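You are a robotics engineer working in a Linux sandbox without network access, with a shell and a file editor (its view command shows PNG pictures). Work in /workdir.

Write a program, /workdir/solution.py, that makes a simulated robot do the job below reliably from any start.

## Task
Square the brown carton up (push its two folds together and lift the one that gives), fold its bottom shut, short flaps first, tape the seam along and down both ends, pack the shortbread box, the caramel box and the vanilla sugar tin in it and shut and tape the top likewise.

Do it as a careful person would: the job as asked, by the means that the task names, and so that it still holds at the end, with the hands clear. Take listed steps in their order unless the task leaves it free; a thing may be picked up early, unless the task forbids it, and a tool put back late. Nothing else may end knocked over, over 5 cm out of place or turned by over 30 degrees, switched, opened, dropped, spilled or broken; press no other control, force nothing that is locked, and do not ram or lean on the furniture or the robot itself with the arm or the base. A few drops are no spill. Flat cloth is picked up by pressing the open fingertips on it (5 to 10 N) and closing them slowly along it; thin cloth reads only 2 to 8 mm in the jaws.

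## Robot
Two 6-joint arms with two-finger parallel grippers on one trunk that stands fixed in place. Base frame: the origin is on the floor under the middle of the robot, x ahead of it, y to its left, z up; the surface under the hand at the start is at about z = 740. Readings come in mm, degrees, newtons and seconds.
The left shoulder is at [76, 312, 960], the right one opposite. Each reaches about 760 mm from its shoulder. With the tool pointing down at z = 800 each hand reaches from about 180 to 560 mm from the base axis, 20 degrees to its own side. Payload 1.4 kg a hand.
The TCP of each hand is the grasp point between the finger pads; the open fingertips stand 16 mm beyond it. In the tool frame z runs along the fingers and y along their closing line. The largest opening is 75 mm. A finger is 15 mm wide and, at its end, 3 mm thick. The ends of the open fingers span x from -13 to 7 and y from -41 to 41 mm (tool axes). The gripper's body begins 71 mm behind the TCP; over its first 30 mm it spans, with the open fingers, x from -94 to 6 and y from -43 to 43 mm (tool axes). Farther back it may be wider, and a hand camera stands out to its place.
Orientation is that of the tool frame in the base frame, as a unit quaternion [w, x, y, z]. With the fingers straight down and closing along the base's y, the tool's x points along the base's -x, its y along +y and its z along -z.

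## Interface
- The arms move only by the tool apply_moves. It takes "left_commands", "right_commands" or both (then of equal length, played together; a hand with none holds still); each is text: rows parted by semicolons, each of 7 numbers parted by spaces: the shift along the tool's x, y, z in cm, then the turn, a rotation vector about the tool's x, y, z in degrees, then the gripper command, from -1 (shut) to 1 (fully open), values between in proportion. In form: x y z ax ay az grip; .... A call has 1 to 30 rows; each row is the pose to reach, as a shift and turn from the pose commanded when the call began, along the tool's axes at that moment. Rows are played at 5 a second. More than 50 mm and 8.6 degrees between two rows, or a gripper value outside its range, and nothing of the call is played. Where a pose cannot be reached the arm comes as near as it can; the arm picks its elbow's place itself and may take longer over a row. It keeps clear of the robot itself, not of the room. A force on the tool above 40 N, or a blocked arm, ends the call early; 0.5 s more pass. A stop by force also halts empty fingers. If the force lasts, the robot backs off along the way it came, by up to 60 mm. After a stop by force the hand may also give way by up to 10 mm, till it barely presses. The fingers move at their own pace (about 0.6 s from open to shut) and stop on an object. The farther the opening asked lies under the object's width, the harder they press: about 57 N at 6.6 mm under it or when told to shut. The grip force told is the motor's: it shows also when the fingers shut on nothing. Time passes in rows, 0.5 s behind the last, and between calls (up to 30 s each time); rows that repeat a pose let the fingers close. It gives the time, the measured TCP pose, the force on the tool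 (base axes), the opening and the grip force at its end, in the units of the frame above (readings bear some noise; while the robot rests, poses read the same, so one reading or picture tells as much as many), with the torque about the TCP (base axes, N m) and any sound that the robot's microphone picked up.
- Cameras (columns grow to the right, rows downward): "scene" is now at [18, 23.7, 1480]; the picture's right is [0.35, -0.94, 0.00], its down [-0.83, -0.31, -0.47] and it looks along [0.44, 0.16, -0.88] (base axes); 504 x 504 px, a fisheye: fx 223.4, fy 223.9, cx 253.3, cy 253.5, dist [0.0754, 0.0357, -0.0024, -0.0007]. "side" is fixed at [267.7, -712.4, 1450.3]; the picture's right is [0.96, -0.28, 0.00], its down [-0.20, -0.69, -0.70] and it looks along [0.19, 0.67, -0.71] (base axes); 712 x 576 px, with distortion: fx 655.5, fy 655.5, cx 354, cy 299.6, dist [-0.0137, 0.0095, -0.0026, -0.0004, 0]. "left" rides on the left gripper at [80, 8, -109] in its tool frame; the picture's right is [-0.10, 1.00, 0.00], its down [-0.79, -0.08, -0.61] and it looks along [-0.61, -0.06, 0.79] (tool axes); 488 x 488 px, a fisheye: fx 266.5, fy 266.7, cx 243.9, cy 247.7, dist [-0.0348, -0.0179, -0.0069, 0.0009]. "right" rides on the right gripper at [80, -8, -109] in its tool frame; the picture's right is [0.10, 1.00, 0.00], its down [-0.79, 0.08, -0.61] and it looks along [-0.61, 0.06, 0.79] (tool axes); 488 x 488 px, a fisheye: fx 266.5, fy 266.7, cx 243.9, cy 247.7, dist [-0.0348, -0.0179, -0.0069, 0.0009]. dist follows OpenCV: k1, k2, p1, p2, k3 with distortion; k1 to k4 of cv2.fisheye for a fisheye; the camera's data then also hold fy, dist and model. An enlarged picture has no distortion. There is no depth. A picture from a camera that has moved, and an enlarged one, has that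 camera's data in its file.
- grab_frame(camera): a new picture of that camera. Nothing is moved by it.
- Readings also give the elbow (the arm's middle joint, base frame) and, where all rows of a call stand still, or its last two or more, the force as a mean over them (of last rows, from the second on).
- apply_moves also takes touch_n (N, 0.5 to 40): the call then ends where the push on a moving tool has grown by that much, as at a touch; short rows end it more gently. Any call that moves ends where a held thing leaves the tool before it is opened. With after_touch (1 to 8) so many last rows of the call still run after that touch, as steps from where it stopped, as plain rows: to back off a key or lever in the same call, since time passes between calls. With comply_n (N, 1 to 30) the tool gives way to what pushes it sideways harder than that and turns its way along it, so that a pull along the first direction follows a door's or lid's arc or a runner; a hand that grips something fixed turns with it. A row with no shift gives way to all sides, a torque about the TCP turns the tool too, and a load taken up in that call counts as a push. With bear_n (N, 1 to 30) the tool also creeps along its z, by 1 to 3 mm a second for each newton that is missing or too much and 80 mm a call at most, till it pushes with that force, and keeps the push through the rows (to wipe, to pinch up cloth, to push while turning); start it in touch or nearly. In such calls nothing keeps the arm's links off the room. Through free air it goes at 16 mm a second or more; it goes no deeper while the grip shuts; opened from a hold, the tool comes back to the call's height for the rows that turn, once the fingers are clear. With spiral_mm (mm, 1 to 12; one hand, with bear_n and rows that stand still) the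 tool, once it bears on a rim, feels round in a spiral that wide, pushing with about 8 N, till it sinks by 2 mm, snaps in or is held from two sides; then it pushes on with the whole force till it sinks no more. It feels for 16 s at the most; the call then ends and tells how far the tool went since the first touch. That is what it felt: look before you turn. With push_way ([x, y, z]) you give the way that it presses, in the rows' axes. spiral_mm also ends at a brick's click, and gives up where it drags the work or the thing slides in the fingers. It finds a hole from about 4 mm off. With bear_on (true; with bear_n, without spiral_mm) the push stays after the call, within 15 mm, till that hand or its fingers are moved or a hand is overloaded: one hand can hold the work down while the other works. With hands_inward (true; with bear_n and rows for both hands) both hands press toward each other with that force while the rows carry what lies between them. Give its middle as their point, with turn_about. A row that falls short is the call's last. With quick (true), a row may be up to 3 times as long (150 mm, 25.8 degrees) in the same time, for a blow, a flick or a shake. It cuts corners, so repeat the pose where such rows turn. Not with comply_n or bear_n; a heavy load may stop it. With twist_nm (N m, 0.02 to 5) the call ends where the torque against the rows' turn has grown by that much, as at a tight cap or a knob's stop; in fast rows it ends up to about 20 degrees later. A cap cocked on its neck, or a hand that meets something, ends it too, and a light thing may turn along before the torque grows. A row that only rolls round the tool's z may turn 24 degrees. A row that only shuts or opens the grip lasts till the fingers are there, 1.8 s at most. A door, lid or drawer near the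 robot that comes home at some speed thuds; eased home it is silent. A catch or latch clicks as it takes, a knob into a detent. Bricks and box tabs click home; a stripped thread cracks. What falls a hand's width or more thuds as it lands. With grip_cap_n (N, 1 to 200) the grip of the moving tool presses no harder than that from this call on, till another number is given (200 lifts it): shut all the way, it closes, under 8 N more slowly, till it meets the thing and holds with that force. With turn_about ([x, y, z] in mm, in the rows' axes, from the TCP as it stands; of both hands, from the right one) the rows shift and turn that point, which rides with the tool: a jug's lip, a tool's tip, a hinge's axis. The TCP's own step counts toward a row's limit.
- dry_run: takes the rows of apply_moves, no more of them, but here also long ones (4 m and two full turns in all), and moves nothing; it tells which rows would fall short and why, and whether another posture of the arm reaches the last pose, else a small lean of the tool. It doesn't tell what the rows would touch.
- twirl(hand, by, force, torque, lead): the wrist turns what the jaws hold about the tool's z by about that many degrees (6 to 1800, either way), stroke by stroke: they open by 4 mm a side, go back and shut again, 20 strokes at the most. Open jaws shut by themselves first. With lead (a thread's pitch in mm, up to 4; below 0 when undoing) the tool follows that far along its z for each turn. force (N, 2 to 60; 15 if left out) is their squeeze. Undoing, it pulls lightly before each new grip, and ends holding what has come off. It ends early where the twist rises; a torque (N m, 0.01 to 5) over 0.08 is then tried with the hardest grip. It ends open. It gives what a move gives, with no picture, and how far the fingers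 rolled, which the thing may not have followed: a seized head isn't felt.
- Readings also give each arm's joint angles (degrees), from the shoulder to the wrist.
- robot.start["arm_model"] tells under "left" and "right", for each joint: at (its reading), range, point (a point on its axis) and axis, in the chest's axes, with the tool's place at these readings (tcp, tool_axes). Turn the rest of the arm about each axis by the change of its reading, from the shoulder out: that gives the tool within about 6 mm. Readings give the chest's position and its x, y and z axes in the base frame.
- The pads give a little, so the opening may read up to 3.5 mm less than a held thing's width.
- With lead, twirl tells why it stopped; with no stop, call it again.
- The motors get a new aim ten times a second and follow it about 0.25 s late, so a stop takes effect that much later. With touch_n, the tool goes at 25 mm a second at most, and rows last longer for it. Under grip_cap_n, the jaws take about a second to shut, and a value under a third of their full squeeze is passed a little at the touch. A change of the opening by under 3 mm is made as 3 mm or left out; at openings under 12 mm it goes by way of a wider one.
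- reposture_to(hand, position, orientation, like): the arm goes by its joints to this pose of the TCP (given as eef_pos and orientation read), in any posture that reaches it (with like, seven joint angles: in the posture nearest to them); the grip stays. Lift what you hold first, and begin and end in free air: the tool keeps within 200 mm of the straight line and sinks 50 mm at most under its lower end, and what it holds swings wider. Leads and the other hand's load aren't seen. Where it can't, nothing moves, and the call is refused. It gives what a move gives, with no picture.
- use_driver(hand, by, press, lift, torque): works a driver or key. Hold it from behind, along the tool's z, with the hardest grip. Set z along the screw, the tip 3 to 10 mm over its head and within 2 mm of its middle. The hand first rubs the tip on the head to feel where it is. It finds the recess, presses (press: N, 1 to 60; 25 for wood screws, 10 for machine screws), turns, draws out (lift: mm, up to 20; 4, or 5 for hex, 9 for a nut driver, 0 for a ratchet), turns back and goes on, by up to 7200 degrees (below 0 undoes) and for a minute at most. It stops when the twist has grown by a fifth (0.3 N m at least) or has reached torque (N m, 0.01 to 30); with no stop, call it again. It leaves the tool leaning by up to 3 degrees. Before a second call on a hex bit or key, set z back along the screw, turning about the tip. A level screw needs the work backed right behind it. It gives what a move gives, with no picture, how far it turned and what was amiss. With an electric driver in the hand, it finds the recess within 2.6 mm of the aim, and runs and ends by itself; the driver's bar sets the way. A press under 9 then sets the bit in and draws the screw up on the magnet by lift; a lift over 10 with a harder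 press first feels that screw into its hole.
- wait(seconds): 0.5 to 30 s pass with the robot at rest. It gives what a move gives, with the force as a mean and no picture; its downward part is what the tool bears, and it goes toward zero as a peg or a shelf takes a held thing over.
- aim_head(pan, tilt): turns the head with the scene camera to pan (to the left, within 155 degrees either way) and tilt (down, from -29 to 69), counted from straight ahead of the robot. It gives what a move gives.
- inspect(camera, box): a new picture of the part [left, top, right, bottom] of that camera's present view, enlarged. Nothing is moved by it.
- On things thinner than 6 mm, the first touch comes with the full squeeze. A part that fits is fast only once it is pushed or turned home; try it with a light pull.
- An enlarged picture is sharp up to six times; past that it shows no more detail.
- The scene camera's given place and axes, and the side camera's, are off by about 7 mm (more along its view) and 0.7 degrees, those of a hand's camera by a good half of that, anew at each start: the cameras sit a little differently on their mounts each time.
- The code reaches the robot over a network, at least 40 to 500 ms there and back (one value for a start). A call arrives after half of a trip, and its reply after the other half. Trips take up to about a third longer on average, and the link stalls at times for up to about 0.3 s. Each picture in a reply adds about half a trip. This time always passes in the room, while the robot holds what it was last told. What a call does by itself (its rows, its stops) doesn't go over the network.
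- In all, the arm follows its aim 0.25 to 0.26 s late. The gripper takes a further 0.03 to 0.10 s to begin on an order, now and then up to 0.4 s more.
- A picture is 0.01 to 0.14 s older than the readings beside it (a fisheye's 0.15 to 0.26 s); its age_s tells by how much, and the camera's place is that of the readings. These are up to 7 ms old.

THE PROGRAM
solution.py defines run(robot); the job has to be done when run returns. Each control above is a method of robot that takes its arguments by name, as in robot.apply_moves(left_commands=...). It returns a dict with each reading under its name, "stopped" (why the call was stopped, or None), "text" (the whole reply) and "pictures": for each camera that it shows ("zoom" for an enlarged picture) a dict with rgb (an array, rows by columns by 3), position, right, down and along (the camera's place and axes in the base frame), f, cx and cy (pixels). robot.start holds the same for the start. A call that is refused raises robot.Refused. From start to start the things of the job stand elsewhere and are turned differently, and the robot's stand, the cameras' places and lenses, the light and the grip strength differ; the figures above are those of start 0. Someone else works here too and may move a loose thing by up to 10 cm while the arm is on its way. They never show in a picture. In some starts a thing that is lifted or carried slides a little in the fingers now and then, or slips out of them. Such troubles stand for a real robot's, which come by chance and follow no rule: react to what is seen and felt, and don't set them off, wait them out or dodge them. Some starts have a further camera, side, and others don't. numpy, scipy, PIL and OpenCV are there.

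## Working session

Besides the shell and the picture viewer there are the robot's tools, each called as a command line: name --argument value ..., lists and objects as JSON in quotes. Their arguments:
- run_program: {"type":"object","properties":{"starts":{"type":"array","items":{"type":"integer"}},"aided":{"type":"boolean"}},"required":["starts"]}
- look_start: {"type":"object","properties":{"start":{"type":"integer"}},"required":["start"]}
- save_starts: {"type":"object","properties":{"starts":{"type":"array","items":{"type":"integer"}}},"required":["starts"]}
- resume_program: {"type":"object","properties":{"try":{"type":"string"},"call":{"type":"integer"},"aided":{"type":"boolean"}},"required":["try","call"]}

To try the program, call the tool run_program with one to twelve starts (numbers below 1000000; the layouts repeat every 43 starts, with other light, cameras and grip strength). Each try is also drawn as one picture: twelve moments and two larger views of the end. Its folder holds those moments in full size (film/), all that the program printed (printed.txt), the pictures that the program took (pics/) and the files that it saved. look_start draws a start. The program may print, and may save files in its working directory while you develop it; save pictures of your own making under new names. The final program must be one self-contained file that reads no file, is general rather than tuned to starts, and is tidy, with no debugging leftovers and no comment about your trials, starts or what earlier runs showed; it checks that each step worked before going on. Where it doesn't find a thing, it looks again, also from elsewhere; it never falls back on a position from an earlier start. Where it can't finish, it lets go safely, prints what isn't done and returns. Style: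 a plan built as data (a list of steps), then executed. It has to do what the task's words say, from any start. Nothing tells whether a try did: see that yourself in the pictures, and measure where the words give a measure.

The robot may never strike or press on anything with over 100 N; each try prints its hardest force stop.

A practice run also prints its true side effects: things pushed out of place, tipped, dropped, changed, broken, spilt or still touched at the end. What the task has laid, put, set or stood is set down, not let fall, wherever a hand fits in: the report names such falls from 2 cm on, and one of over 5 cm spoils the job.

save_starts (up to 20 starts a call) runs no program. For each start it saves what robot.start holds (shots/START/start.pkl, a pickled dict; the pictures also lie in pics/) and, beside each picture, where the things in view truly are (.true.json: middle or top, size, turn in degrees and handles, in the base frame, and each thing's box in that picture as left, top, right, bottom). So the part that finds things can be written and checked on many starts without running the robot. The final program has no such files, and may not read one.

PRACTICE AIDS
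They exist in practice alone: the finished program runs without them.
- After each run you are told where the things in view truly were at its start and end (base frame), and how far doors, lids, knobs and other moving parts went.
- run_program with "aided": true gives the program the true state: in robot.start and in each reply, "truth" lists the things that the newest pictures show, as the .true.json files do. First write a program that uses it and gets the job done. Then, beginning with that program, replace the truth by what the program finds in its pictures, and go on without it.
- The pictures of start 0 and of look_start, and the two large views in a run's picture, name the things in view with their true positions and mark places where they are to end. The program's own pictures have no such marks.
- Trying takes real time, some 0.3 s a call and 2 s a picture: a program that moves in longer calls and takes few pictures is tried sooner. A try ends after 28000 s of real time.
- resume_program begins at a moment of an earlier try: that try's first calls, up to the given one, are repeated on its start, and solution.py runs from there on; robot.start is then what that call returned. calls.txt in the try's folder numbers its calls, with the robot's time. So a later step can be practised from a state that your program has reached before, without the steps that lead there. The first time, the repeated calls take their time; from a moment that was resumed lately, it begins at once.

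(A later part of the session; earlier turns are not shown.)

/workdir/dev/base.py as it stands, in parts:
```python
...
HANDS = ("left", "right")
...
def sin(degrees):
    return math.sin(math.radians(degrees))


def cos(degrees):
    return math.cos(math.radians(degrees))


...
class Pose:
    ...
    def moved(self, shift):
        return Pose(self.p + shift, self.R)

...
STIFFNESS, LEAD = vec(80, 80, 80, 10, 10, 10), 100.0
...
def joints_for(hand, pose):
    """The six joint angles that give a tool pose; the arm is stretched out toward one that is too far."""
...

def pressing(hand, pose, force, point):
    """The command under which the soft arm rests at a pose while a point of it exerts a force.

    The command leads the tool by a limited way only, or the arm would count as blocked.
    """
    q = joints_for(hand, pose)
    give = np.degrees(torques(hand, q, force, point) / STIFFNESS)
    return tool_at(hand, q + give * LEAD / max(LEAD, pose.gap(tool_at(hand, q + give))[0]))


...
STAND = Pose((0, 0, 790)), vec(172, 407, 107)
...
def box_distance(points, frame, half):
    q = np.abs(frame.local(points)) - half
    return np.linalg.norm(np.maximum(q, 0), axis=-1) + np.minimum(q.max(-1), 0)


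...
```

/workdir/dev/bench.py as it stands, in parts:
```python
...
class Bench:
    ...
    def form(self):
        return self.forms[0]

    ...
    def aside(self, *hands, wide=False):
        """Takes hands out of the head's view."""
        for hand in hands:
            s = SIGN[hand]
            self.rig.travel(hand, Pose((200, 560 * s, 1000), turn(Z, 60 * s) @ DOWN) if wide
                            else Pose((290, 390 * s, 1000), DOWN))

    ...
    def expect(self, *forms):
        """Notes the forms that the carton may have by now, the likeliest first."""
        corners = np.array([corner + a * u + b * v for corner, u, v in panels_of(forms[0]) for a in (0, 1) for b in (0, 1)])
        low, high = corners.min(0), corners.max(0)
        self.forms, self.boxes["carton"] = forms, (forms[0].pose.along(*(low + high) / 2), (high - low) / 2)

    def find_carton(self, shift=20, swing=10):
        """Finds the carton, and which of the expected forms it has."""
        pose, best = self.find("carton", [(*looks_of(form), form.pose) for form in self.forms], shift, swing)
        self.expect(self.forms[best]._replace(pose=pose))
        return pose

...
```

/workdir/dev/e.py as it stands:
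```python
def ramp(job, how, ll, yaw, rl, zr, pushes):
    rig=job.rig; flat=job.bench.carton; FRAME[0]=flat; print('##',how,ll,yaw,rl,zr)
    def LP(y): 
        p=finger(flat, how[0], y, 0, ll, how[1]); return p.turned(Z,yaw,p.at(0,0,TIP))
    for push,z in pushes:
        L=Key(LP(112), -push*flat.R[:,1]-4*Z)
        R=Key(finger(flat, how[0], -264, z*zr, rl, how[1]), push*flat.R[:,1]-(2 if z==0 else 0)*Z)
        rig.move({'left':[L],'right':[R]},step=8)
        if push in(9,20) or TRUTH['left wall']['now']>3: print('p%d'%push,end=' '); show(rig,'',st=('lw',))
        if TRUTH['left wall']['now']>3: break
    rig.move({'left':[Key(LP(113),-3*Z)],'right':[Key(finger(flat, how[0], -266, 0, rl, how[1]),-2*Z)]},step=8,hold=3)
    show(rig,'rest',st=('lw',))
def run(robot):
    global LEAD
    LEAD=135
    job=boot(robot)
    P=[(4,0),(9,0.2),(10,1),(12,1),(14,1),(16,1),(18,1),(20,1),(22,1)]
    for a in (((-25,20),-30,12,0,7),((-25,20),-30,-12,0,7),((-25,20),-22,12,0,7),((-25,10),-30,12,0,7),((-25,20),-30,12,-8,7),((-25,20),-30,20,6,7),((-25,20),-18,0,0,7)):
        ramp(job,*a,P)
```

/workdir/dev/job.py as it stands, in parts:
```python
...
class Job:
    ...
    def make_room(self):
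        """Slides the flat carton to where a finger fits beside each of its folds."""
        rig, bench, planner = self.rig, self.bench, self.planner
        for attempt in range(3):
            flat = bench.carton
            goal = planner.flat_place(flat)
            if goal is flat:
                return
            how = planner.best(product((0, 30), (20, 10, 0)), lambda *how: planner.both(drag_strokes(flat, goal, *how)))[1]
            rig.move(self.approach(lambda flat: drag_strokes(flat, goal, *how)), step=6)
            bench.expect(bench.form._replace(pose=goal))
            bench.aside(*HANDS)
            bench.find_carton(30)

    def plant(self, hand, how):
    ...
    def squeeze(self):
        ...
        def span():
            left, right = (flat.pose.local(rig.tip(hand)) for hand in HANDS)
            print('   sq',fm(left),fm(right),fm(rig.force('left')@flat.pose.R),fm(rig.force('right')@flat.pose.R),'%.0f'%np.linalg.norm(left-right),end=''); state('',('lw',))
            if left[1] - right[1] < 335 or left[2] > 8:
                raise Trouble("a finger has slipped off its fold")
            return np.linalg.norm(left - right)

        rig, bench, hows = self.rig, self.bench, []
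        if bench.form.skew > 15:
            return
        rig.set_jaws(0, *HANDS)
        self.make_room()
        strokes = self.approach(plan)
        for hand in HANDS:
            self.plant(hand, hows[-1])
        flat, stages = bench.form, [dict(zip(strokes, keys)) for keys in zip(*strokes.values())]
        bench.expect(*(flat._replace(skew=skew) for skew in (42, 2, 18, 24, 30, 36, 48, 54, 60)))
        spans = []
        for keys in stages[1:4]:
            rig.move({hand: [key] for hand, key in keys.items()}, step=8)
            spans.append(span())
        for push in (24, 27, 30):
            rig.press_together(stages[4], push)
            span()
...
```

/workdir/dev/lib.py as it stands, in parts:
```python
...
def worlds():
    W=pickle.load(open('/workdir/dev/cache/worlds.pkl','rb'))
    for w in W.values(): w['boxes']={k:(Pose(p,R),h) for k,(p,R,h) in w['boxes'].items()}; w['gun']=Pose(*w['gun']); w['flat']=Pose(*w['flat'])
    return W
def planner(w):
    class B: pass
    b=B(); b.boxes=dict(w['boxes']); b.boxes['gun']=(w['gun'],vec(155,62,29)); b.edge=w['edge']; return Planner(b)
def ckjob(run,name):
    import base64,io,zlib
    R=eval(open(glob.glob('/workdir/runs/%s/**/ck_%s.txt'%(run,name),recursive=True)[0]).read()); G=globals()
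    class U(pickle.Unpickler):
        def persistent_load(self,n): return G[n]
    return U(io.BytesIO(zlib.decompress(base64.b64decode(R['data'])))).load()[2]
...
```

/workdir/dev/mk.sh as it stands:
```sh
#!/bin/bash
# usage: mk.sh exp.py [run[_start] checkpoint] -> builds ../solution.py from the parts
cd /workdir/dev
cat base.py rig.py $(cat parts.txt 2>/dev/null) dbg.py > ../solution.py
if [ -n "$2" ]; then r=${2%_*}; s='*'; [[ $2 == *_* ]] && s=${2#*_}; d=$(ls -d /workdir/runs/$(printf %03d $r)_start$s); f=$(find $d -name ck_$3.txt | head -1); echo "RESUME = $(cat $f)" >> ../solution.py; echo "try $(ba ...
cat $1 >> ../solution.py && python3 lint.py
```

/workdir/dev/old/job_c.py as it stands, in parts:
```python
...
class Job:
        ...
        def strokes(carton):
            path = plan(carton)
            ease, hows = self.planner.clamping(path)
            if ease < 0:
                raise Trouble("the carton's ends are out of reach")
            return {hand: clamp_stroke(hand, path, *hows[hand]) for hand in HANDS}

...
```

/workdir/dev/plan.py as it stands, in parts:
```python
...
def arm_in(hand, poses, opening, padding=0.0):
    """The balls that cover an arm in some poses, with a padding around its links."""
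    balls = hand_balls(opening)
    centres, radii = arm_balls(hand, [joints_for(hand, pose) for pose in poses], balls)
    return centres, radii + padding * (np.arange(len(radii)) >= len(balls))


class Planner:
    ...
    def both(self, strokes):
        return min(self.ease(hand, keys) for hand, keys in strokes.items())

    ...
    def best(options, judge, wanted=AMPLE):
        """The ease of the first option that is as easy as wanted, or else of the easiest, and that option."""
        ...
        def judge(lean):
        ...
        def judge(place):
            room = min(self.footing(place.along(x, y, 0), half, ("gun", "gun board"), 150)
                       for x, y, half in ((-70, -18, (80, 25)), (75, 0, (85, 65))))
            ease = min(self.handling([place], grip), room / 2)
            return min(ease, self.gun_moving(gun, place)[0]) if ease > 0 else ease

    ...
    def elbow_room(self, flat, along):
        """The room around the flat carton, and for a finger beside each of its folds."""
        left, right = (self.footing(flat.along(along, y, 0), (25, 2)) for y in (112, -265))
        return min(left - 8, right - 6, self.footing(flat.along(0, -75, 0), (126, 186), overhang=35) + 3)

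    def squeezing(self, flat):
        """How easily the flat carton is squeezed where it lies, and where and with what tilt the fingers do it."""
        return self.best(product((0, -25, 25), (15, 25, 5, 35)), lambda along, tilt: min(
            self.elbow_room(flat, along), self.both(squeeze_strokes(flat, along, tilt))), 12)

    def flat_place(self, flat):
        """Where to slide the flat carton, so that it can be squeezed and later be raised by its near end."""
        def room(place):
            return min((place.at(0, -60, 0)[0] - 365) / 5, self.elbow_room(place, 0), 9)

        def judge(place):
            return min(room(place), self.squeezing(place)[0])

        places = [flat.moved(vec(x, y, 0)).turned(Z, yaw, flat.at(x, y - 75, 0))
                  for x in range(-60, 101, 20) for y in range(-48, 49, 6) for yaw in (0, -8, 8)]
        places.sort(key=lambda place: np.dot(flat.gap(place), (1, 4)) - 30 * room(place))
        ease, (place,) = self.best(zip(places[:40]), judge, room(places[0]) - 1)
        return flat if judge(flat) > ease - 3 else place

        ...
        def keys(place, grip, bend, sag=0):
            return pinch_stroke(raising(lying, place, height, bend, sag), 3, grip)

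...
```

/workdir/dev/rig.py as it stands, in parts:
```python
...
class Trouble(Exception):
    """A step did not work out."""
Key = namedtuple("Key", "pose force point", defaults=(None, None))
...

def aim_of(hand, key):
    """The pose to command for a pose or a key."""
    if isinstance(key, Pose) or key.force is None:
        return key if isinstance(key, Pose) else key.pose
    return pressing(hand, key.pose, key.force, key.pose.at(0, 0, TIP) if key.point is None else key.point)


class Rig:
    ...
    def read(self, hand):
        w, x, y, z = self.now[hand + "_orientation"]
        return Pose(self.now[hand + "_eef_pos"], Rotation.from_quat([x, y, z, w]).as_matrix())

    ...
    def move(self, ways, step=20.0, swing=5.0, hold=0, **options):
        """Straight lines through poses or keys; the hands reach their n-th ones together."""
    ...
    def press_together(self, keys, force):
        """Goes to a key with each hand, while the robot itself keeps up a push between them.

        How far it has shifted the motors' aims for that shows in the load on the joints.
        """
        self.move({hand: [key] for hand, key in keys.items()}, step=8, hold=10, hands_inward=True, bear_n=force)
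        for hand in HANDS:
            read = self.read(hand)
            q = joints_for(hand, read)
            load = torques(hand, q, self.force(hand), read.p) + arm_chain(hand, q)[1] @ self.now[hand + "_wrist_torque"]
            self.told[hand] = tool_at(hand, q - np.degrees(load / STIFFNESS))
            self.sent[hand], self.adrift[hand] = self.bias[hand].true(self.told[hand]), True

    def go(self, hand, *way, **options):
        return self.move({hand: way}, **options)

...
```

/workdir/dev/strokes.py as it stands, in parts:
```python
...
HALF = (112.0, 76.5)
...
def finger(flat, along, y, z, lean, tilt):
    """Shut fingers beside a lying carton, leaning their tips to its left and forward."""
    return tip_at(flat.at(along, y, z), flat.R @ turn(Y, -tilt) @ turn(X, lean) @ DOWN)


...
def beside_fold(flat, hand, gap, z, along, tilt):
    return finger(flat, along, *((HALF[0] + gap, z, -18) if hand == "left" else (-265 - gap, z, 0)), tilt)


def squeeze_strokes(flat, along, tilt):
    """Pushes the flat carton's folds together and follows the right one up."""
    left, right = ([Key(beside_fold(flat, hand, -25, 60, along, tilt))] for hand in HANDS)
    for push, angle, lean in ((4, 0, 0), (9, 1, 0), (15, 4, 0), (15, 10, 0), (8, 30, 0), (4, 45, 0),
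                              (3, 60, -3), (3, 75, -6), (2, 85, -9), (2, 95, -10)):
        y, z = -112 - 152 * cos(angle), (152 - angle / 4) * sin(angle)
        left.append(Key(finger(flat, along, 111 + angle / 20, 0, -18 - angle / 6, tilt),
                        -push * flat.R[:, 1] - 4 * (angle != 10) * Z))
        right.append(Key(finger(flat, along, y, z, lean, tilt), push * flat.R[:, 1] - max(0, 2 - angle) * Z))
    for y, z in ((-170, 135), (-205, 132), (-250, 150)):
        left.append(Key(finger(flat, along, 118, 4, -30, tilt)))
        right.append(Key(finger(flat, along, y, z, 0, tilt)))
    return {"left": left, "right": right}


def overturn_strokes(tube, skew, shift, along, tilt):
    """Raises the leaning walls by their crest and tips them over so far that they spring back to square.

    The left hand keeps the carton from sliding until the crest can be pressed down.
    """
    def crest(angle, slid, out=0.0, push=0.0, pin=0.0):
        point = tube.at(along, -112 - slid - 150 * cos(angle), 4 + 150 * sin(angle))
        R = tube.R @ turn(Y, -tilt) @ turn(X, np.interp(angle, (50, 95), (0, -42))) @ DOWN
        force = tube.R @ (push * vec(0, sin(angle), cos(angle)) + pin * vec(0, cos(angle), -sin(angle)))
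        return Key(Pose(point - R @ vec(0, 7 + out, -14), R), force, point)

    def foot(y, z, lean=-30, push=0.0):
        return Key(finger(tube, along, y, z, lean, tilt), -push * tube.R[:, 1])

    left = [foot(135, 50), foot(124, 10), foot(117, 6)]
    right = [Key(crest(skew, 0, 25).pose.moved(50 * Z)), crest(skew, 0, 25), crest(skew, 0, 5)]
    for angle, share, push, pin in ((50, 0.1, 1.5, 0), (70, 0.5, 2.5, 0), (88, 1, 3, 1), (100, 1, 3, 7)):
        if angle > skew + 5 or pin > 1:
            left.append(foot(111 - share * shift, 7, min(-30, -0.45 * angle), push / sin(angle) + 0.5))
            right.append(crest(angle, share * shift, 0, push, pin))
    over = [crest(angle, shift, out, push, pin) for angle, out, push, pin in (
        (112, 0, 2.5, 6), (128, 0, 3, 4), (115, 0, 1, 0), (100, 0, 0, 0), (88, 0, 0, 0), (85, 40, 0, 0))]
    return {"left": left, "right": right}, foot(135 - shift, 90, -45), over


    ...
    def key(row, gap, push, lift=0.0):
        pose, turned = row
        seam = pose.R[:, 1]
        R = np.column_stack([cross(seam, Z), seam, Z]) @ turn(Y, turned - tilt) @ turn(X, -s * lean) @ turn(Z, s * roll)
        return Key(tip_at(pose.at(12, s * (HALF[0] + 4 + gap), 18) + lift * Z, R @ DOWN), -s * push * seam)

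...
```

resume_program --try "093_start2" --call 111 --aided true

```text
start 2: the program crashed; ended at 261 s after 1 calls; force stops 1, the hardest at 40 N; side effects: parcel back is still touched; picture: runs/100_start2/film.png
truly, at the start (base frame, mm): brown carton middle [352.0, -149.0, 742.0], turned -92.0 degrees; shortbread box middle [535.0, 68.0, 769.0], turned 85.0 degrees; brown carton inside top [307.0, -147.0, 818.0], turned -92.0 degrees; caramel box middle [430.0, 73.0, 766.0], turned 90.0 degrees; vanilla sugar tin middle [325.0, 89.0, 768.0], turned 94.0 degrees; brown carton left bottom flap middle [268.0, -110.0, 748.0], turned to 0.0 degrees (shut 90.0, open 0.0); brown carton front bottom flap middle [263.0, -145.0, 742.0], turned to 0.0 degrees (shut 90.0, open 0.0); brown carton left wall middle [353.0, -114.0, 748.0], turned to 2.0 degrees (shut 90.0, open 0.0); brown carton back bottom flap middle [257.0, -295.0, 751.0], turned to 0.0 degrees (shut 90.0, open 0.0); brown carton back wall middle [345.0, -299.0, 751.0], turned to 178.0 degrees (shut 90.0, open 0.0); brown carton left top flap middle [438.0, -117.0, 748.0], turned to 0.0 degrees (shut 90.0, open 0.0); brown carton front top flap middle [441.0, -153.0, 742.0], turned to 0.0 degrees (shut 90.0, open 0.0); brown carton back top flap middle [434.0, -302.0, 751.0], turned to 0.0 degrees (shut 90.0, open 0.0); sweets board middle [430.0, 73.0, 744.0], turned 90.0 degrees; red tape gun middle [343.0, -512.0, 778.0], turned 4.0 degrees
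truly, at the end (base frame, mm): brown carton middle [395.0, -143.0, 742.0], turned -93.0 degrees; shortbread box middle [535.0, 68.0, 769.0], turned 85.0 degrees; brown carton inside top [350.0, -140.0, 818.0], turned -93.0 degrees; caramel box middle [430.0, 73.0, 766.0], turned 90.0 degrees; vanilla sugar tin middle [325.0, 89.0, 768.0], turned 94.0 degrees; brown carton right bottom flap middle [299.0, -323.0, 744.0], turned to 0.1 degrees (shut 90.0, open 0.0); brown carton left bottom flap middle [312.0, -103.0, 748.0], turned to 0.0 degrees (shut 90.0, open 0.0); brown carton left wall middle [397.0, -108.0, 748.0], turned to 2.0 degrees (shut 90.0, open 0.0); red tape gun middle [343.0, -512.0, 778.0], turned 4.0 degrees; tape board middle [355.0, -514.0, 744.0], turned -91.0 degrees; sweets board middle [430.0, 73.0, 744.0], turned 90.0 degrees; brown carton back wall middle [386.0, -293.0, 751.0], turned to 178.0 degrees (shut 90.0, open 0.0); brown carton back bottom flap middle [298.0, -287.0, 751.0], turned to 0.0 degrees (shut 90.0, open 0.0); brown carton front bottom flap middle [306.0, -138.0, 742.0], turned to 0.1 degrees (shut 90.0, open 0.0); brown carton left top flap middle [482.0, -113.0, 748.0], turned to 0.0 degrees (shut 90.0, open 0.0); brown carton back top flap middle [475.0, -298.0, 751.0], turned to 0.0 degrees (shut 90.0, open 0.0)
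truly, parts that move: brown carton left bottom flap turns from 90 (shut) to 0 (open) degrees: 0 at the start, 0 to 0 on the way, 0 at the end; brown carton front bottom flap turns from 90 (shut) to 0 (open) degrees: 0 at the start, 0 to 0.1 on the way, 0.1 at the end; brown carton left wall turns from 90 (shut) to 0 (open) degrees: 2 at the start, 2 to 2 on the way, 2 at the end; brown carton back bottom flap turns from 90 (shut) to 0 (open) degrees: 0 at the start, 0 to 0 on the way, 0 at the end; brown carton back wall turns from 90 (shut) to 0 (open) degrees: 178 at the start, 178 to 178 on the way, 178 at the end; brown carton left top flap turns from 90 (shut) to 0 (open) degrees: 0 at the start, 0 to 0 on the way, 0 at the end; brown carton front top flap turns from 90 (shut) to 0 (open) degrees: 0 at the start, 0 to 0 on the way, 0 at the end; brown carton back top flap turns from 90 (shut) to 0 (open) degrees: 0 at the start, 0 to 0 on the way, 0 at the end
## (-25, 20) -30 12 0 7
   !stop 112 stopped in row 4 (left hand): the force on the tool passed its limit a
        L(-34 120 2) F(-1 -0 -0) R(-34 -267 -0) F(1 -1 2) <> c(5 -3 2) y-93 t0 lw=2 
Traceback (most recent call last):
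  File "solution.py", line 2441, in run
    ramp(job,*a,P)
    ~~~~^^^^^^^^^^
  File "solution.py", line 2430, in ramp
    rig.move({'left':[L],'right':[R]},step=8)
    ~~~~~~~~^^^^^^^^^^^^^^^^^^^^^^^^^^^^^^^^^
  File "solution.py", line 456, in move
    raise Trouble("a move was stopped: %s" % stopped)
<run_path>.Trouble: a move was stopped: stopped in row 4 (left hand): the force on the tool passed its limit at 40 N (the readings are from after the stop); the commanded pose is now the measured one
```

```bash
cd /workdir/dev; python3 - <<'EOF'
s=open('e.py').read()
s=s.replace("    for push,z in pushes:\n","    rig.go('left',LP(119).moved(2*Z),step=4); rig.go('left',Key(LP(114),-2*Z),step=3)\n    for push,z in pushes:\n").replace("'right':[R]},step=8)","'right':[R]},step=3 if push<5 else 8)")
open('e.py','w').write(s)
EOF
./mk.sh e.py 93 planted
```

```text
try 093_start2 call 111
built
```

resume_program --try "093_start2" --call 111 --aided true

```text
start 2: the program ran to its end; ended at 399 s after 84 calls; force stops 0; side effects: parcel board a was pushed out of place; parcel left bottom is still touched; picture: runs/101_start2/film.png
truly, at the start (base frame, mm): brown carton middle [352.0, -149.0, 742.0], turned -92.0 degrees; shortbread box middle [535.0, 68.0, 769.0], turned 85.0 degrees; brown carton inside top [307.0, -147.0, 818.0], turned -92.0 degrees; caramel box middle [430.0, 73.0, 766.0], turned 90.0 degrees; vanilla sugar tin middle [325.0, 89.0, 768.0], turned 94.0 degrees; brown carton left bottom flap middle [268.0, -110.0, 748.0], turned to 0.0 degrees (shut 90.0, open 0.0); brown carton front bottom flap middle [263.0, -145.0, 742.0], turned to 0.0 degrees (shut 90.0, open 0.0); brown carton left wall middle [353.0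, -114.0, 748.0], turned to 2.0 degrees (shut 90.0, open 0.0); brown carton back bottom flap middle [257.0, -295.0, 751.0], turned to 0.0 degrees (shut 90.0, open 0.0); brown carton back wall middle [345.0, -299.0, 751.0], turned to 178.0 degrees (shut 90.0, open 0.0); brown carton left top flap middle [438.0, -117.0, 748.0], turned to 0.0 degrees (shut 90.0, open 0.0); brown carton front top flap middle [441.0, -153.0, 742.0], turned to 0.0 degrees (shut 90.0, open 0.0); brown carton back top flap middle [434.0, -302.0, 751.0], turned to 0.0 degrees (shut 90.0, open 0.0); sweets board middle [430.0, 73.0, 744.0], turned 90.0 degrees; red tape gun middle [343.0, -512.0, 778.0], turned 4.0 degrees
truly, at the end (base frame, mm): brown carton middle [405.0, -52.0, 742.0], turned -104.0 degrees; shortbread box middle [542.0, 112.0, 769.0], turned 74.0 degrees; brown carton inside top [361.0, -41.0, 818.0], turned -104.0 degrees; caramel box middle [439.0, 136.0, 766.0], turned 79.0 degrees; vanilla sugar tin middle [338.0, 167.0, 768.0], turned 84.0 degrees; brown carton front bottom flap middle [319.0, -31.0, 742.0], turned to 0.0 degrees (shut 90.0, open 0.0); brown carton left bottom flap middle [331.0, 2.0, 748.0], turned to 0.0 degrees (shut 90.0, open 0.0); brown carton left wall middle [413.0, -18.0, 748.0], turned to 2.0 degrees (shut 90.0, open 0.0); red tape gun middle [343.0, -512.0, 778.0], turned 4.0 degrees; tape board middle [355.0, -514.0, 744.0], turned -91.0 degrees; brown carton left top flap middle [496.0, -38.0, 748.0], turned to 0.0 degrees (shut 90.0, open 0.0); brown carton front top flap middle [491.0, -73.0, 742.0], turned to 0.1 degrees (shut 90.0, open 0.0); brown carton right wall middle [361.0, -232.0, 744.0], turned to 2.0 degrees (shut 90.0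, open 0.0); brown carton back bottom flap middle [283.0, -177.0, 751.0], turned to 0.0 degrees (shut 90.0, open 0.0); brown carton back wall middle [370.0, -198.0, 751.0], turned to 178.0 degrees (shut 90.0, open 0.0); brown carton right top flap middle [444.0, -252.0, 744.0], turned to 0.0 degrees (shut 90.0, open 0.0)
truly, parts that move: brown carton left bottom flap turns from 90 (shut) to 0 (open) degrees: 0 at the start, 0 to 0 on the way, 0 at the end; brown carton front bottom flap turns from 90 (shut) to 0 (open) degrees: 0 at the start, 0 to 0.1 on the way, 0 at the end; brown carton left wall turns from 90 (shut) to 0 (open) degrees: 2 at the start, 2 to 2 on the way, 2 at the end; brown carton back bottom flap turns from 90 (shut) to 0 (open) degrees: 0 at the start, 0 to 0 on the way, 0 at the end; brown carton back wall turns from 90 (shut) to 0 (open) degrees: 178 at the start, 178 to 178 on the way, 178 at the end; brown carton left top flap turns from 90 (shut) to 0 (open) degrees: 0 at the start, 0 to 0 on the way, 0 at the end; brown carton front top flap turns from 90 (shut) to 0 (open) degrees: 0 at the start, 0 to 0.1 on the way, 0.1 at the end; brown carton back top flap turns from 90 (shut) to 0 (open) degrees: 0 at the start, 0 to 0 on the way, 0 at the end
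## (-25, 20) -30 12 0 7
p9         L(-32 111 1) F(-2 10 5) R(-29 -263 1) F(0 -9 -0) <> c(7 -1 2) y-92 t0 lw=2 
p20         L(-33 107 3) F(1 19 5) R(-25 -259 7) F(-0 -20 1) <> c(8 0 4) y-91 t1 lw=2 
rest    L(-31 117 -0) F(-2 2 5) R(-31 -265 -1) F(-0 -0 2) <> c(4 0 2) y-92 t0 lw=2 
## (-25, 20) -30 -12 0 7
p9         L(-30 112 2) F(-1 9 1) R(-31 -261 -0) F(-1 -10 0) <> c(5 1 2) y-92 t0 lw=2 
p20         L(-26 107 4) F(-1 22 6) R(-32 -258 4) F(0 -22 -1) <> c(5 0 3) y-92 t1 lw=2 
rest    L(-30 99 8) F(-1 -1 4) R(-38 -248 -1) F(-1 4 5) <> c(-0 48 2) y-95 t0 lw=2 
## (-25, 20) -22 12 0 7
p9         L(-30 69 18) F(-1 -0 0) R(-38 -222 -0) F(1 -0 0) <> c(1 42 2) y-95 t0 lw=2 
p20         L(-32 3 69) F(-1 0 0) R(-65 -174 5) F(-0 -2 -0) <> c(-4 83 3) y-99 t0 lw=2 
rest    L(-31 96 10) F(-2 -1 4) R(-41 -242 -1) F(-3 5 8) <> c(-7 90 2) y-100 t0 lw=2 
## (-25, 10) -30 12 0 7
p9         L(-29 80 17) F(-1 0 0) R(-39 -219 0) F(2 -1 -1) <> c(-6 80 2) y-100 t0 lw=2 
p20         L(-31 26 59) F(1 -2 0) R(-60 -167 14) F(-0 -1 1) <> c(-6 80 2) y-100 t0 lw=2 
rest    L(-30 99 8) F(-2 -2 4) R(-28 -263 -2) F(-0 1 0) <> c(-5 81 2) y-100 t0 lw=2 
## (-25, 20) -30 12 -8 7
p9         L(-33 75 18) F(-1 1 1) R(-27 -242 -0) F(-0 -3 0) <> c(-0 80 2) y-101 t0 lw=2 
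p20         L(-35 20 66) F(1 -1 -2) R(-53 -171 0) F(-0 -0 0) <> c(1 87 2) y-102 t0 lw=2 
rest    L(-32 99 10) F(-2 -1 3) R(-50 -210 -1) F(-4 9 12) <> c(1 87 2) y-102 t0 lw=2 
## (-25, 20) -30 20 6 7
p9         L(-33 74 20) F(-0 -1 0) R(-45 -216 1) F(-1 0 0) <> c(4 81 2) y-102 t0 lw=2 
p20         L(-39 14 68) F(1 0 -0) R(-71 -160 16) F(1 -0 -1) <> c(4 81 2) y-102 t0 lw=2 
rest    L(-33 98 9) F(-3 -0 6) R(-37 -250 -1) F(-2 4 4) <> c(4 81 2) y-102 t0 lw=2 
## (-25, 20) -18 0 0 7
p9         L(-27 67 18) F(-2 2 1) R(-38 -221 -0) F(0 -1 2) <> c(12 75 2) y-103 t0 lw=2 
p20         L(-29 2 66) F(-1 -0 -1) R(-62 -171 8) F(1 -3 -0) <> c(14 82 2) y-104 t0 lw=2 
rest    L(-29 96 10) F(-1 -2 4) R(-38 -246 -1) F(-2 4 5) <> c(12 88 2) y-104 t0 lw=2
```

```bash
cd /workdir/runs; for n in 009 010 011 012 013 014; do echo "## $n"; grep -v "dq" ${n}_start0/printed.txt | cut -c1-135 | sed 's/ d(0 0 0)//g' | head -24; done
```

```text
## 009
push0   L(-1 109 5) d(-1 2 1) F(-0 1 0) R(2 -266 -1) d(2 -6 1) F(1 -2 1) <> c(0 0 2) y-92 t0 lw=2 
push5   L(-0 106 5) d(-2 24 -9) F(-0 6 0) dr(5 1 1) R(-0 -258 -1) d(5 -22 -5) F(0 -5 0) dr(-5 -2 0) <> c(0 -1 2) y-93 t0 lw=2 
push12  L(-1 104 6) d(-2 56 -28) F(1 11 0) dr(11 3 3) R(-2 -255 11) d(11 -51 -19) F(-0 -11 -0) dr(-11 -4 1) <> c(-1 -0 5) y-93 t2 lw=2 
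push20  L(-1 101 7) d(3 89 -52) F(1 18 0) dr(19 4 6) R(-2 -252 14) d(19 -82 -31) F(-0 -20 -0) dr(-18 -8 3) <> c(-1 -0 6) y-93 t2 lw=2 
push26  L(-1 99 8) d(10 112 -71) F(-0 25 0) dr(25 4 9) R(-3 -250 15) d(24 -103 -44) F(1 -24 1) dr(-23 -11 4) <> c(-1 -0 6) y-93 t2 lw=2
push32  L(-1 97 8) d(20 133 -92) F(-0 30 1) dr(30 4 12) R(-2 -248 17) d(29 -122 -56) F(1 -30 2) dr(-29 -14 6) <> c(-1 -0 6) y-93 t2 lw=
push36  L(-5 105 4) F(-1 2 -0) R(-1 -262 10) F(1 -1 -1) STOP:5 (right hand): the arm was blocked; the commanded pose 
## 010
Traceback (most recent call last):
  File "solution.py", line 377, in run
    C = carton_truth(T); FRAME[0]=C
  File "solution.py", line 367, in carton_truth
    c = T['carton']
        ~^^^^^^^^^^
KeyError: 'carton'
## 011
62.791978675696896
27.539588312150613
38.1138076561478
48.17079446080692
## 012
0 0 -1 -1 [2.0, 2.0, 2.0, 2.1, 2.0]
        L(-11 105 4) F(-2 0 -0) R(-0 -265 9) F(-0 -1 0) STOP:12 (left hand): the arm was blocked (hand on something o
-25 0 -1 -1 [2.0, 2.0, 2.0, 2.0, 5.3]
        L(-1 98 9) d(18 120 -73) F(-2 28 1) dr(26 3 10) R(1 -252 8) d(22 -123 -22) F(1 -27 1) dr(-27 -6 1) <> c(1 1 2) y-94 t0 lw=5 
-40 0 -1 -1 [2.0, 2.0, 2.0, 5.0, 5.7]
        L(-3 99 10) d(23 91 -63) F(-0 26 -0) dr(20 2 11) R(-0 -254 10) d(20 -124 -21) F(2 -28 1) dr(-27 -6 2) <> c(0 -1 2) y-94 t0 lw=6
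-25 40 -1 4 [2.0, 2.0, 2.0, 2.0, 2.0]
        L(-1 98 7) d(17 119 -74) F(-1 26 -0) dr(26 3 10) R(-2 -251 17) d(17 -92 -51) F(-0 -27 -0) dr(-22 -13 6) <> c(1 -1 6) y-95 t2 lw
-25 40 -1 7 [2.0, 2.0, 5.2, 6.7, 8.5]
        L(1 97 8) d(18 118 -74) F(2 25 1) dr(26 3 10) R(-3 -251 24) d(16 -92 -47) F(-1 -26 2) dr(-22 -12 5) <> c(0 -1 2) y-95 t0 lw=8 
## 013
0/0     R(2 -268 -0) d(2 -6 1) F(-0 -1 1) <> c(0 -1 2) y-93 t0 lw=2 
5/0     R(2 -263 -0) d(4 -26 1) F(1 -5 1) dr(-5 -1 -0) <> c(0 -3 2) y-93 t0 lw=2 
15/4    R(-0 -259 6) d(10 -71 -8) F(0 -14 -0) dr(-15 -3 1) <> c(-1 -2 4) y-93 t1 lw=2 
26/8    R(1 -253 21) d(22 -116 -17) F(0 -25 3) dr(-25 -6 1) <> c(-1 -2 2) y-93 t0 lw=10 
26/12   R(1 -250 33) d(21 -116 -14) F(-0 -24 2) dr(-25 -6 1) <> c(-1 -2 2) y-93 t0 lw=15 
15/18   R(-1 -251 45) d(9 -69 -8) F(1 -13 2) dr(-16 -3 1) <> c(-1 -2 2) y-93 t0 lw=20 
6/28    R(-3 -244 65) d(1 -29 -7) F(-1 -6 0) dr(-7 -0 1) <> c(-2 -2 2) y-94 t0 lw=28 
3/45    R(-1 -221 98) d(1 -17 -7) F(-0 -4 0) dr(-4 -0 0) <> c(-2 1 3) y-93 t1 lw=42 
2/60    R(-1 -190 121) d(-0 -13 -5) F(-1 -3 0) dr(-2 -0 0) <> c(-4 -0 2) y-93 t0 lw=58 
1/75    R(-1 -154 132) d(-0 -8 -5) F(1 -1 2) dr(-2 0 -0) <> c(-4 1 17) y-93 t7 lw=60 
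0/90    R(1 -121 136) d(1 -11 -3) F(-1 -2 1) dr(-2 -0 -0) <> c(-4 7 40) y-93 t20 lw=50 
ck sq 20
 <free> c(-4 6 34) y-93 t17 lw=36 
 <10s> c(-4 6 34) y-93 t17 lw=36 
## 014
20/15   R(-2 -252 37) d(12 -89 -10) F(-1 -19 3) dr(-19 -3 1) <> c(-1 -2 2) y-93 t0 lw=16 
8/28    R(-2 -246 65) d(2 -38 -3) F(1 -8 1) dr(-7 -0 0) <> c(-1 -2 2) y-93 t0 lw=28 
4/45    R(-1 -223 96) d(-0 -22 -2) F(-2 -4 0) dr(-4 0 0) <> c(-2 -0 2) y-93 t0 lw=42 
3/60    R(0 -196 121) d(-1 -21 3) F(-1 -5 3) dr(-4 0 0) <> c(-2 1 2) y-93 t0 lw=56 
3/75    R(1 -160 139) d(-1 -23 12) F(-3 -5 5) dr(-4 -0 -0) <> c(-2 1 2) y-93 t0 lw=72 
2/85    R(1 -132 142) d(-1 -16 13) F(-3 -3 4) dr(-3 -0 0) <> c(-2 1 3) y-93 t1 lw=84 
2/95    R(-1 -98 132) d(-2 -9 6) F(-3 -3 1) dr(-2 0 0) <> c(-2 1 3) y-93 t1 lw=99 
 <free> c(-1 1 2) y-93 t0 lw=39 
ck sq 19
38      R(-2 -201 88) d(-0 -3 3) F(-3 -0 0) <> c(-1 1 2) y-93 t0 lw=33 
80      R(-0 -102 137) d(-1 -3 -1) F(-1 -1 -0) <> c(-1 1 2) y-93 t0 lw=32 
92      R(1 -70 141) d(-0 -3 1) F(-1 -0 1) <> c(-1 1 2) y-93 t0 lw=32 
100     R(-0 -56 138) d(-1 -1 1) F(-0 0 -1) <> c(-1 1 2) y-93 t0 lw=32 
110     R(-1 -32 131) d(-1 -2 1) F(-2 -2 -0) <> c(-1 1 2) y-93 t0 lw=32 
118     R(-1 -13 122) d(-1 -2 2) F(-1 -0 0) <> c(-1 1 2) y-93 t0 lw=32 
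 <free> c(-1 1 2) y-93 t0 lw=32 
 <20s> c(-1 1 2) y-93 t0 lw=32 
ck sq2 31
```

```bash
cd /workdir/dev; python3 - <<'EOF'
s=open('strokes.py').read()
old=s[s.index('def squeeze_strokes'):s.index('def overturn_strokes')]
new='''def squeeze_keys(flat, along, tilt, push, angle, lean=0):
    """A fingertip against each fold of the carton, when its right wall has risen to an angle."""
    y, z = -112 - 152 * cos(angle), (152 - angle / 4) * sin(angle)
    return {"left": Key(finger(flat, along, 111 + angle / 20, 0, -22 - angle / 12, tilt),
                        -push * flat.R[:, 1] - (3 + push / 6) * Z),
            "right": Key(finger(flat, along, y, z, lean, tilt), push * flat.R[:, 1] - max(0, 2 - angle) * Z)}


def squeeze_strokes(flat, along, tilt):
    """Pushes the flat carton's folds together and follows the right one up."""
    rows = [squeeze_keys(flat, along, tilt, *row) for row in (
        (3, 0), (9, 1), (16, 4), (4, 45), (3, 60, -3), (3, 75, -6), (2, 85, -9), (2, 95, -10))]
    rows += [{"left": finger(flat, along, 118, 4, -30, tilt), "right": finger(flat, along, y, z, 0, tilt)}
             for y, z in ((-170, 135), (-205, 132), (-250, 150))]
    return {hand: [beside_fold(flat, hand, -25, 60, along, tilt)] + [row[hand] for row in rows] for hand in HANDS}


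'''
s=s.replace(old,new).replace("(HALF[0] + gap, z, -18)","(HALF[0] + gap, z, -22)")
open('strokes.py','w').write(s)

s=open('base.py').read()
s=s.replace("def pressing(hand, pose, force, point):","def pressing(hand, pose, force, point, lead=LEAD):")
s=s.replace("give * LEAD / max(LEAD,","give * lead / max(lead,")
open('base.py','w').write(s)

s=open('rig.py').read()
s=s.replace('''def aim_of(hand, key):''','''def aim_of(hand, key, lead=LEAD):''').replace("else key.point)","else key.point, lead)")
s=s.replace('''        self.move({hand: [key] for hand, key in keys.items()}, step=8, hold=10, hands_inward=True, bear_n=force)''',
'''        self.move({hand: [aim_of(hand, key, 2 * LEAD)] for hand, key in keys.items()}, step=9, hold=6,
                  hands_inward=True, bear_n=force)''')
open('rig.py','w').write(s)

s=open('job.py').read()
old=s[s.index('        flat, stages = bench.form'):s.index('        bench.aside(*HANDS)\n        bench.find_carton()\n        if bench.form.skew < 15')]
new='''        flat, spans = bench.form, []
        bench.expect(*(flat._replace(skew=skew) for skew in (42, 2, 18, 24, 30, 36, 48, 54, 60)))
        for stage, step in ((1, 3), (2, 8), (3, 8)):
            rig.move({hand: [keys[stage]] for hand, keys in strokes.items()}, step=step)
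            spans.append(span())
        for push in (25, 30):
            rig.press_together(squeeze_keys(flat.pose, *hows[-1], push, 6), push)
            span()
            rig.press_together(squeeze_keys(flat.pose, *hows[-1], 18, 16), 18)
            span()
            rig.press_together(squeeze_keys(flat.pose, *hows[-1], 8, 30), 8)
            if span() < spans[1] - 6:
                break
        else:
            rig.move({hand: keys[2:0:-1] for hand, keys in strokes.items()}, step=8)
            raise Trouble("the carton's folds do not give")
        rig.move({hand: keys[4:] for hand, keys in strokes.items()}, step=9)
'''
open('job.py','w').write(s.replace(old,new))

s=open('plan.py').read()
s=s.replace('''        return self.best(product((0, -25, 25), (15, 25, 5, 35)), lambda along, tilt: min(
            self.elbow_room(flat, along), self.both(squeeze_strokes(flat, along, tilt))), 12)
''','''        def judge(*how):
            hardest = [arm_in(hand, [aim_of(hand, key, 2 * LEAD)], 0) for hand, key in squeeze_keys(flat, *how, 28, 6).items()]
            room = min((box_distance(centres, *STAND) - radii).min() for centres, radii in hardest)
            return min(self.elbow_room(flat, how[0]), self.both(squeeze_strokes(flat, *how)), room / 2 + 5)

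        return self.best(product((0, -25, 25), (15, 25, 5, 35)), judge, 12)
''')
open('plan.py','w').write(s)
EOF
cat > t.py <<'EOF'
from lib import *
job=ckjob('093_start2','planted'); flat=job.bench.carton
for how in ((-25,25),(-25,40),(-25,15),(0,15),(0,5)):
  for F in (14,18,24,26,30):
    a=aim_of('right',squeeze_keys(flat,*how,F,0)['right'],200); c,r=arm_in('right',[a],0); d=box_distance(c,*STAND)-r
    print(how,F,'%.0f'%d.min(),d.argmin(),a.p,joints_for('right',a).round())
for n,w in worlds().items():
    P=planner(w); f=P.flat_place(w['flat']); print(n,w['flat'].p.round(),f.p.round(),P.squeezing(f))
EOF
python3 t.py
```

```text
(-25, 25) 14 4 24 [ 317.5 -330.9  746.9] [-18.  23. 142.   2.  68. -14.]
(-25, 25) 18 -2 24 [ 308.7 -312.   749.1] [-18.  23. 143.   4.  64. -13.]
(-25, 25) 24 -11 24 [ 294.8 -285.   755. ] [-16.  23. 144.   7.  58. -12.]
(-25, 25) 26 -14 24 [ 290.1 -276.4  757.7] [-16.  23. 144.   8.  56. -11.]
(-25, 25) 30 -20 24 [ 280.7 -259.9  764. ] [-15.  23. 144.  10.  52. -10.]
(-25, 40) 14 -21 24 [ 308.8 -326.9  738.2] [-22.  22. 157. -25.  62. -15.]
(-25, 40) 18 -29 24 [ 298.6 -307.2  739.4] [-21.  22. 158. -23.  58. -14.]
(-25, 40) 24 -41 24 [ 282.1 -279.2  744. ] [-20.  23. 159. -20.  52. -12.]
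(-25, 40) 26 -46 24 [ 276.5 -270.3  746.3] [-20.  23. 159. -19.  50. -12.]
(-25, 40) 30 -54 24 [ 265.  -253.3  752. ] [-19.  23. 159. -17.  46. -11.]
(-25, 15) 14 19 25 [ 325.6 -333.5  751.9] [-16.  27. 131.  17.  72. -14.]
(-25, 15) 18 19 25 [ 318.1 -315.   754.8] [-16.  27. 132.  18.  68. -13.]
(-25, 15) 24 16 24 [ 306.4 -288.5  761.5] [-14.  28. 132.  21.  62. -11.]
(-25, 15) 26 13 24 [ 302.5 -280.   764.4] [-14.  28. 132.  22.  60. -11.]
(-25, 15) 30 8 24 [ 294.7 -263.7  771.1] [-13.  28. 133.  24.  56. -10.]
(0, 15) 14 19 25 [ 352.5 -332.9  751.3] [-15.  31. 125.  19.  72. -12.]
(0, 15) 18 19 25 [ 345.4 -314.   754.1] [-14.  31. 125.  21.  68. -11.]
(0, 15) 24 19 25 [ 334.3 -286.9  760.5] [-13.  31. 126.  23.  62. -10.]
(0, 15) 26 19 25 [ 330.5 -278.2  763.3] [-12.  31. 126.  24.  60.  -9.]
(0, 15) 30 19 25 [ 322.9 -261.5  769.7] [-11.  31. 126.  26.  56.  -8.]
(0, 5) 14 19 25 [ 361.4 -334.7  754.6] [-13.  37. 112.  33.  74. -11.]
(0, 5) 18 19 25 [ 355.8 -316.   757.9] [-12.  37. 113.  35.  70. -10.]
(0, 5) 24 19 25 [ 347.  -289.1  765.1] [-11.  38. 113.  37.  64.  -9.]
(0, 5) 26 19 25 [ 344.  -280.5  768.1] [-11.  38. 113.  38.  62.  -8.]
(0, 5) 30 19 25 [ 338.1 -263.7  774.7] [-10.  38. 114.  39.  58.  -7.]
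0 [430. -99. 740.] [430. -99. 740.] (np.float64(14.5), (0, 15))
1 [507.  -4. 740.] [487.  -4. 740.] (np.float64(14.5), (0, 15))
2 [ 352. -149.  740.] [ 381. -137.  740.] (np.float64(5.858079459526209), (-25, 15))
4 [ 493. -157.  740.] [ 493. -157.  740.] (np.float64(14.5), (0, 15))
5 [456.  -8. 740.] [456.  -8. 740.] (np.float64(12.062689656012147), (-25, 35))
6 [ 470. -106.  740.] [ 470. -118.  740.] (np.float64(9.088561654676294), (0, 15))
7 [426.  -4. 740.] [426.  -4. 740.] (np.float64(14.5), (0, 15))
9 [ 302. -102.  740.] [ 370. -100.  740.] (np.float64(6.430040021463661), (0, 15))
13 [ 491. -152.  740.] [ 491. -140.  740.] (np.float64(12.486367854791197), (25, 15))
14 [395.  -8. 740.] [435.  -8. 740.] (np.float64(14.5), (0, 15))
16 [ 498. -105.  740.] [ 498. -105.  740.] (np.float64(14.5), (0, 15))
```

```bash
cd /workdir/dev; sed -i 's/return flat if judge(flat) > ease - 3 else place/return flat if judge(flat) > min(ease - 3, ENOUGH) else place/' plan.py; cd ../runs; for n in 06[6-9] 07[0-9] 08[0-9] 09[01]; do for d in ${n}_start0; do if grep -q "plan folding" $d/printed.txt; then echo "## $d"; grep -E "plan folding|^rest|   rest|<after>|lb=" $d/printed.txt | uniq | cut -c1-110 | head -14; fi; done; done 2>/dev/null | head -90
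```

```text
## 068_start0
  plan folding ('15', ('right', 0, -15, 35))
  plan folding ('15', ('left', 0, 45, 25))
  plan folding ('11', ('right', 0, 15, 35))
  plan folding ('10', ('right', -75, 0, 25))
  plan folding ('15', ('right', 0, -15, 35))
 <bent> c(366 -226 866) y-68 t90 bb=-7 lb=64 bt=5 ft=-4 lw=86 
 <flap 33> c(365 -249 866) y-66 t90 bb=-7 lb=37 lw=86 
  plan folding ('15', ('right', -15, 15, 35))
 <bent> c(358 -203 866) y-64 t90 bb=-7 lb=36 rb=62 bt=9 ft=-4 lw=84 
## 071_start0
  plan folding ('15', ('right', 0, -15, 22))
 <bent> c(0 82 -50) y-68 t90 bb=-7 lb=141 lw=87 
rest 84 86.0
 <after> c(24 77 -50) y-68 t90 bb=-7 lb=85 lw=87 
  plan folding ('15', ('right', 0, 15, 22))
 <bent> c(38 75 -50) y-68 t90 bb=-7 lb=94 rb=144 lw=88 
rest 111 86.0
 <after> c(36 78 -50) y-67 t90 bb=-7 lb=81 rb=99 lw=87 
  plan folding ('15', ('left', 0, 45, 22))
 <bent> c(31 69 -50) y-69 t90 bb=-7 fb=90 lb=90 rb=90 bt=2 lw=92 
rest 48 90
 <after> c(33 67 -50) y-69 t90 bb=-7 fb=50 lb=86 rb=89 lw=91 
  plan folding ('15', ('right', -75, 0, 22))
        L(550 -128 67) F(0 -0 0) R(-1 -71 80) F(0 0 1) <> c(37 84 -50) y-70 t90 fb=49 lb=86 rb=89 lw=91 
```

```bash
cd /workdir/runs; for n in 07[2-9] 08[0-3]; do for d in ${n}_start0; do echo "## $d"; grep -E "folding|^rest|   rest|<after>|<bent>|blocked" $d/printed.txt | uniq | cut -c1-110 | head -12; done; done 2>/dev/null | head -80; diff <(sed -n '/^def fold_stroke/,/^    return keys/p' 080_start0/solution.py) <(sed -n '/^def fold_stroke/,/^    return keys/p' ../dev/strokes.py); sed -n '/    def fold(self/,/^    # The tape/p' 079_start0/solution.py | head -40
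```

```text
## 072_start0
 <bent> c(-4 83 -50) y-69 t90 bb=-7 lb=76 lw=87 
rest 45 86.0
 <after> c(-21 87 -50) y-69 t90 bb=-7 lb=44 lw=86 
 <bent> c(-0 74 -50) y-69 t90 bb=-9 lb=44 rb=91 bt=8 ft=-2 lw=88 
rest 69 86.0
 <after> c(4 85 -50) y-70 t90 bb=-9 lb=44 rb=68 lw=88 
   !stop 156 stopped in row 30 (left hand): the arm was blocked (hand on something 
<run_path>.Trouble: a move was stopped: stopped in row 30 (left hand): the arm was blocked (hand on something 
## 073_start0
## 074_start0
 <bent> c(5 82 -50) y-70 t90 bb=-7 lb=141 lw=87 
rest 84 86.0
 <after> c(26 78 -50) y-69 t90 bb=-7 lb=84 lw=87 
 <bent> c(38 75 -50) y-69 t90 bb=-7 lb=99 rb=143 lw=87 
rest 90 86.0
 <after> c(28 74 -50) y-70 t90 bb=-7 lb=84 rb=87 lw=87 
 <bent> c(17 65 -50) y-71 t90 bb=-8 fb=90 lb=90 rb=90 bt=3 lw=92 
rest 45 90
 <after> c(13 53 -50) y-70 t90 bb=-8 fb=47 lb=85 rb=88 bt=2 lw=91 
   !stop 163 stopped in row 21 (right hand): the arm was blocked (hand on something
<run_path>.Trouble: a move was stopped: stopped in row 21 (right hand): the arm was blocked (hand on something
## 075_start0
## 076_start0
 <bent> c(5 81 -50) y-70 t90 bb=-7 lb=140 lw=87 
rest 84 86.0
 <after> c(26 76 -50) y-70 t90 bb=-7 lb=83 lw=87 
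 <bent> c(34 74 -50) y-70 t90 bb=-7 lb=101 rb=142 lw=87 
rest 90 86.0
 <after> c(24 74 -50) y-70 t90 bb=-7 lb=83 rb=87 lw=87 
 <bent> c(15 70 -50) y-71 t90 bb=-8 fb=90 lb=90 rb=90 bt=2 lw=92 
rest 45 90
 <after> c(16 69 -50) y-71 t90 bb=-8 fb=48 lb=86 rb=88 lw=91 
   !stop 163 stopped in row 20 (right hand): the arm was blocked (hand on something
<run_path>.Trouble: a move was stopped: stopped in row 20 (right hand): the arm was blocked (hand on something
## 077_start0
   !stop 141 stopped in row 2 (left hand): the arm was blocked (hand on something o
   !stop 152 stopped in row 20 (left hand): the arm was blocked (hand on something 
   !stop 161 stopped in row 3 (left hand): the arm was blocked (hand on something o
## 078_start0
 <bent> c(-0 81 -50) y-70 t90 bb=-7 lb=139 lw=87 
rest 84 86.0
 <after> c(22 79 -50) y-69 t90 bb=-7 lb=85 lw=87 
 <bent> c(30 75 -50) y-69 t90 bb=-8 lb=101 rb=140 lw=87 
rest 90 86.0
 <after> c(19 76 -50) y-69 t90 bb=-8 lb=85 rb=86 lw=87 
 <bent> c(10 74 -50) y-69 t90 bb=-8 fb=90 lb=90 rb=90 lw=91 
rest 45 90
 <after> c(11 72 -50) y-69 t90 bb=-8 fb=49 lb=86 rb=87 lw=90 
   !stop 164 stopped in row 21 (right hand): the arm was blocked (hand on something
<run_path>.Trouble: a move was stopped: stopped in row 21 (right hand): the arm was blocked (hand on something
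## 079_start0
## 080_start0
 <bent> c(-1 81 -50) y-69 t90 bb=90 fb=57 lb=90 rb=90 ft=2 lw=90 
rest 48 90
 <after> c(-0 83 -50) y-69 t90 bb=48 fb=49 lb=87 rb=87 lw=90 
## 081_start0
## 082_start0
## 083_start0
    def fold(self, side, last):
        rig, bench = self.rig, self.bench

        def plan(carton):
            hand, *how = self.planner.folding(carton, side)[1]
            rig.set_jaws(0, hand)
            return {hand: fold_stroke(carton, side, min(bench.flaps[side], 50), last, *how)}

        (hand, keys), = self.approach(bench.find_carton, plan).items()
        rig.go(hand, keys[1], step=7)
        rig.go(hand, keys[2], step=8)
        rig.go(hand, *keys[3:], step=6)
        state('bent')
        if side % 2 == 0:
            rig.call("wait", seconds=20)
        rig.go(hand, *poses_of(keys[7:3:-1]), keys[4].pose.moved(45 * Z), step=12)
        bench.flaps[side] = 47 if side % 2 else 85
        bench.aside(hand)
        bench.find_carton(20, {bench.skew, (bench.skew + 90) / 2, 90})
        return bench.measure_flap(side, range(-12, 112, 3))

    def take_gun(self, grip):
        """Takes the gun by its handle and lifts it."""
        rig, bench = self.rig, self.bench
        rig.set_jaws(55, "right")
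        for attempt in range(4):
            expected = bench.gun
            rig.travel("right", reaching(expected * grip)[0])
            if np.all(np.array(expected.gap(bench.find_gun(hand="right"))) < (12, 8)):
                break
        else:
            raise Trouble("the tape gun does not stay in its place")
        self.gun_home = self.gun_home or bench.gun
        rig.go("right", *reaching(bench.gun * grip), step=12, hold=1)
        if not 15 < rig.grip("right", 0, 5, grip_cap_n=200) < 30:
            raise Trouble("the tape gun's handle is not between the fingers")
        del bench.boxes["gun"]
        self.hold_gun(grip)
        rig.go("right", rig.sent["right"].moved(40 * Z), step=10)
```

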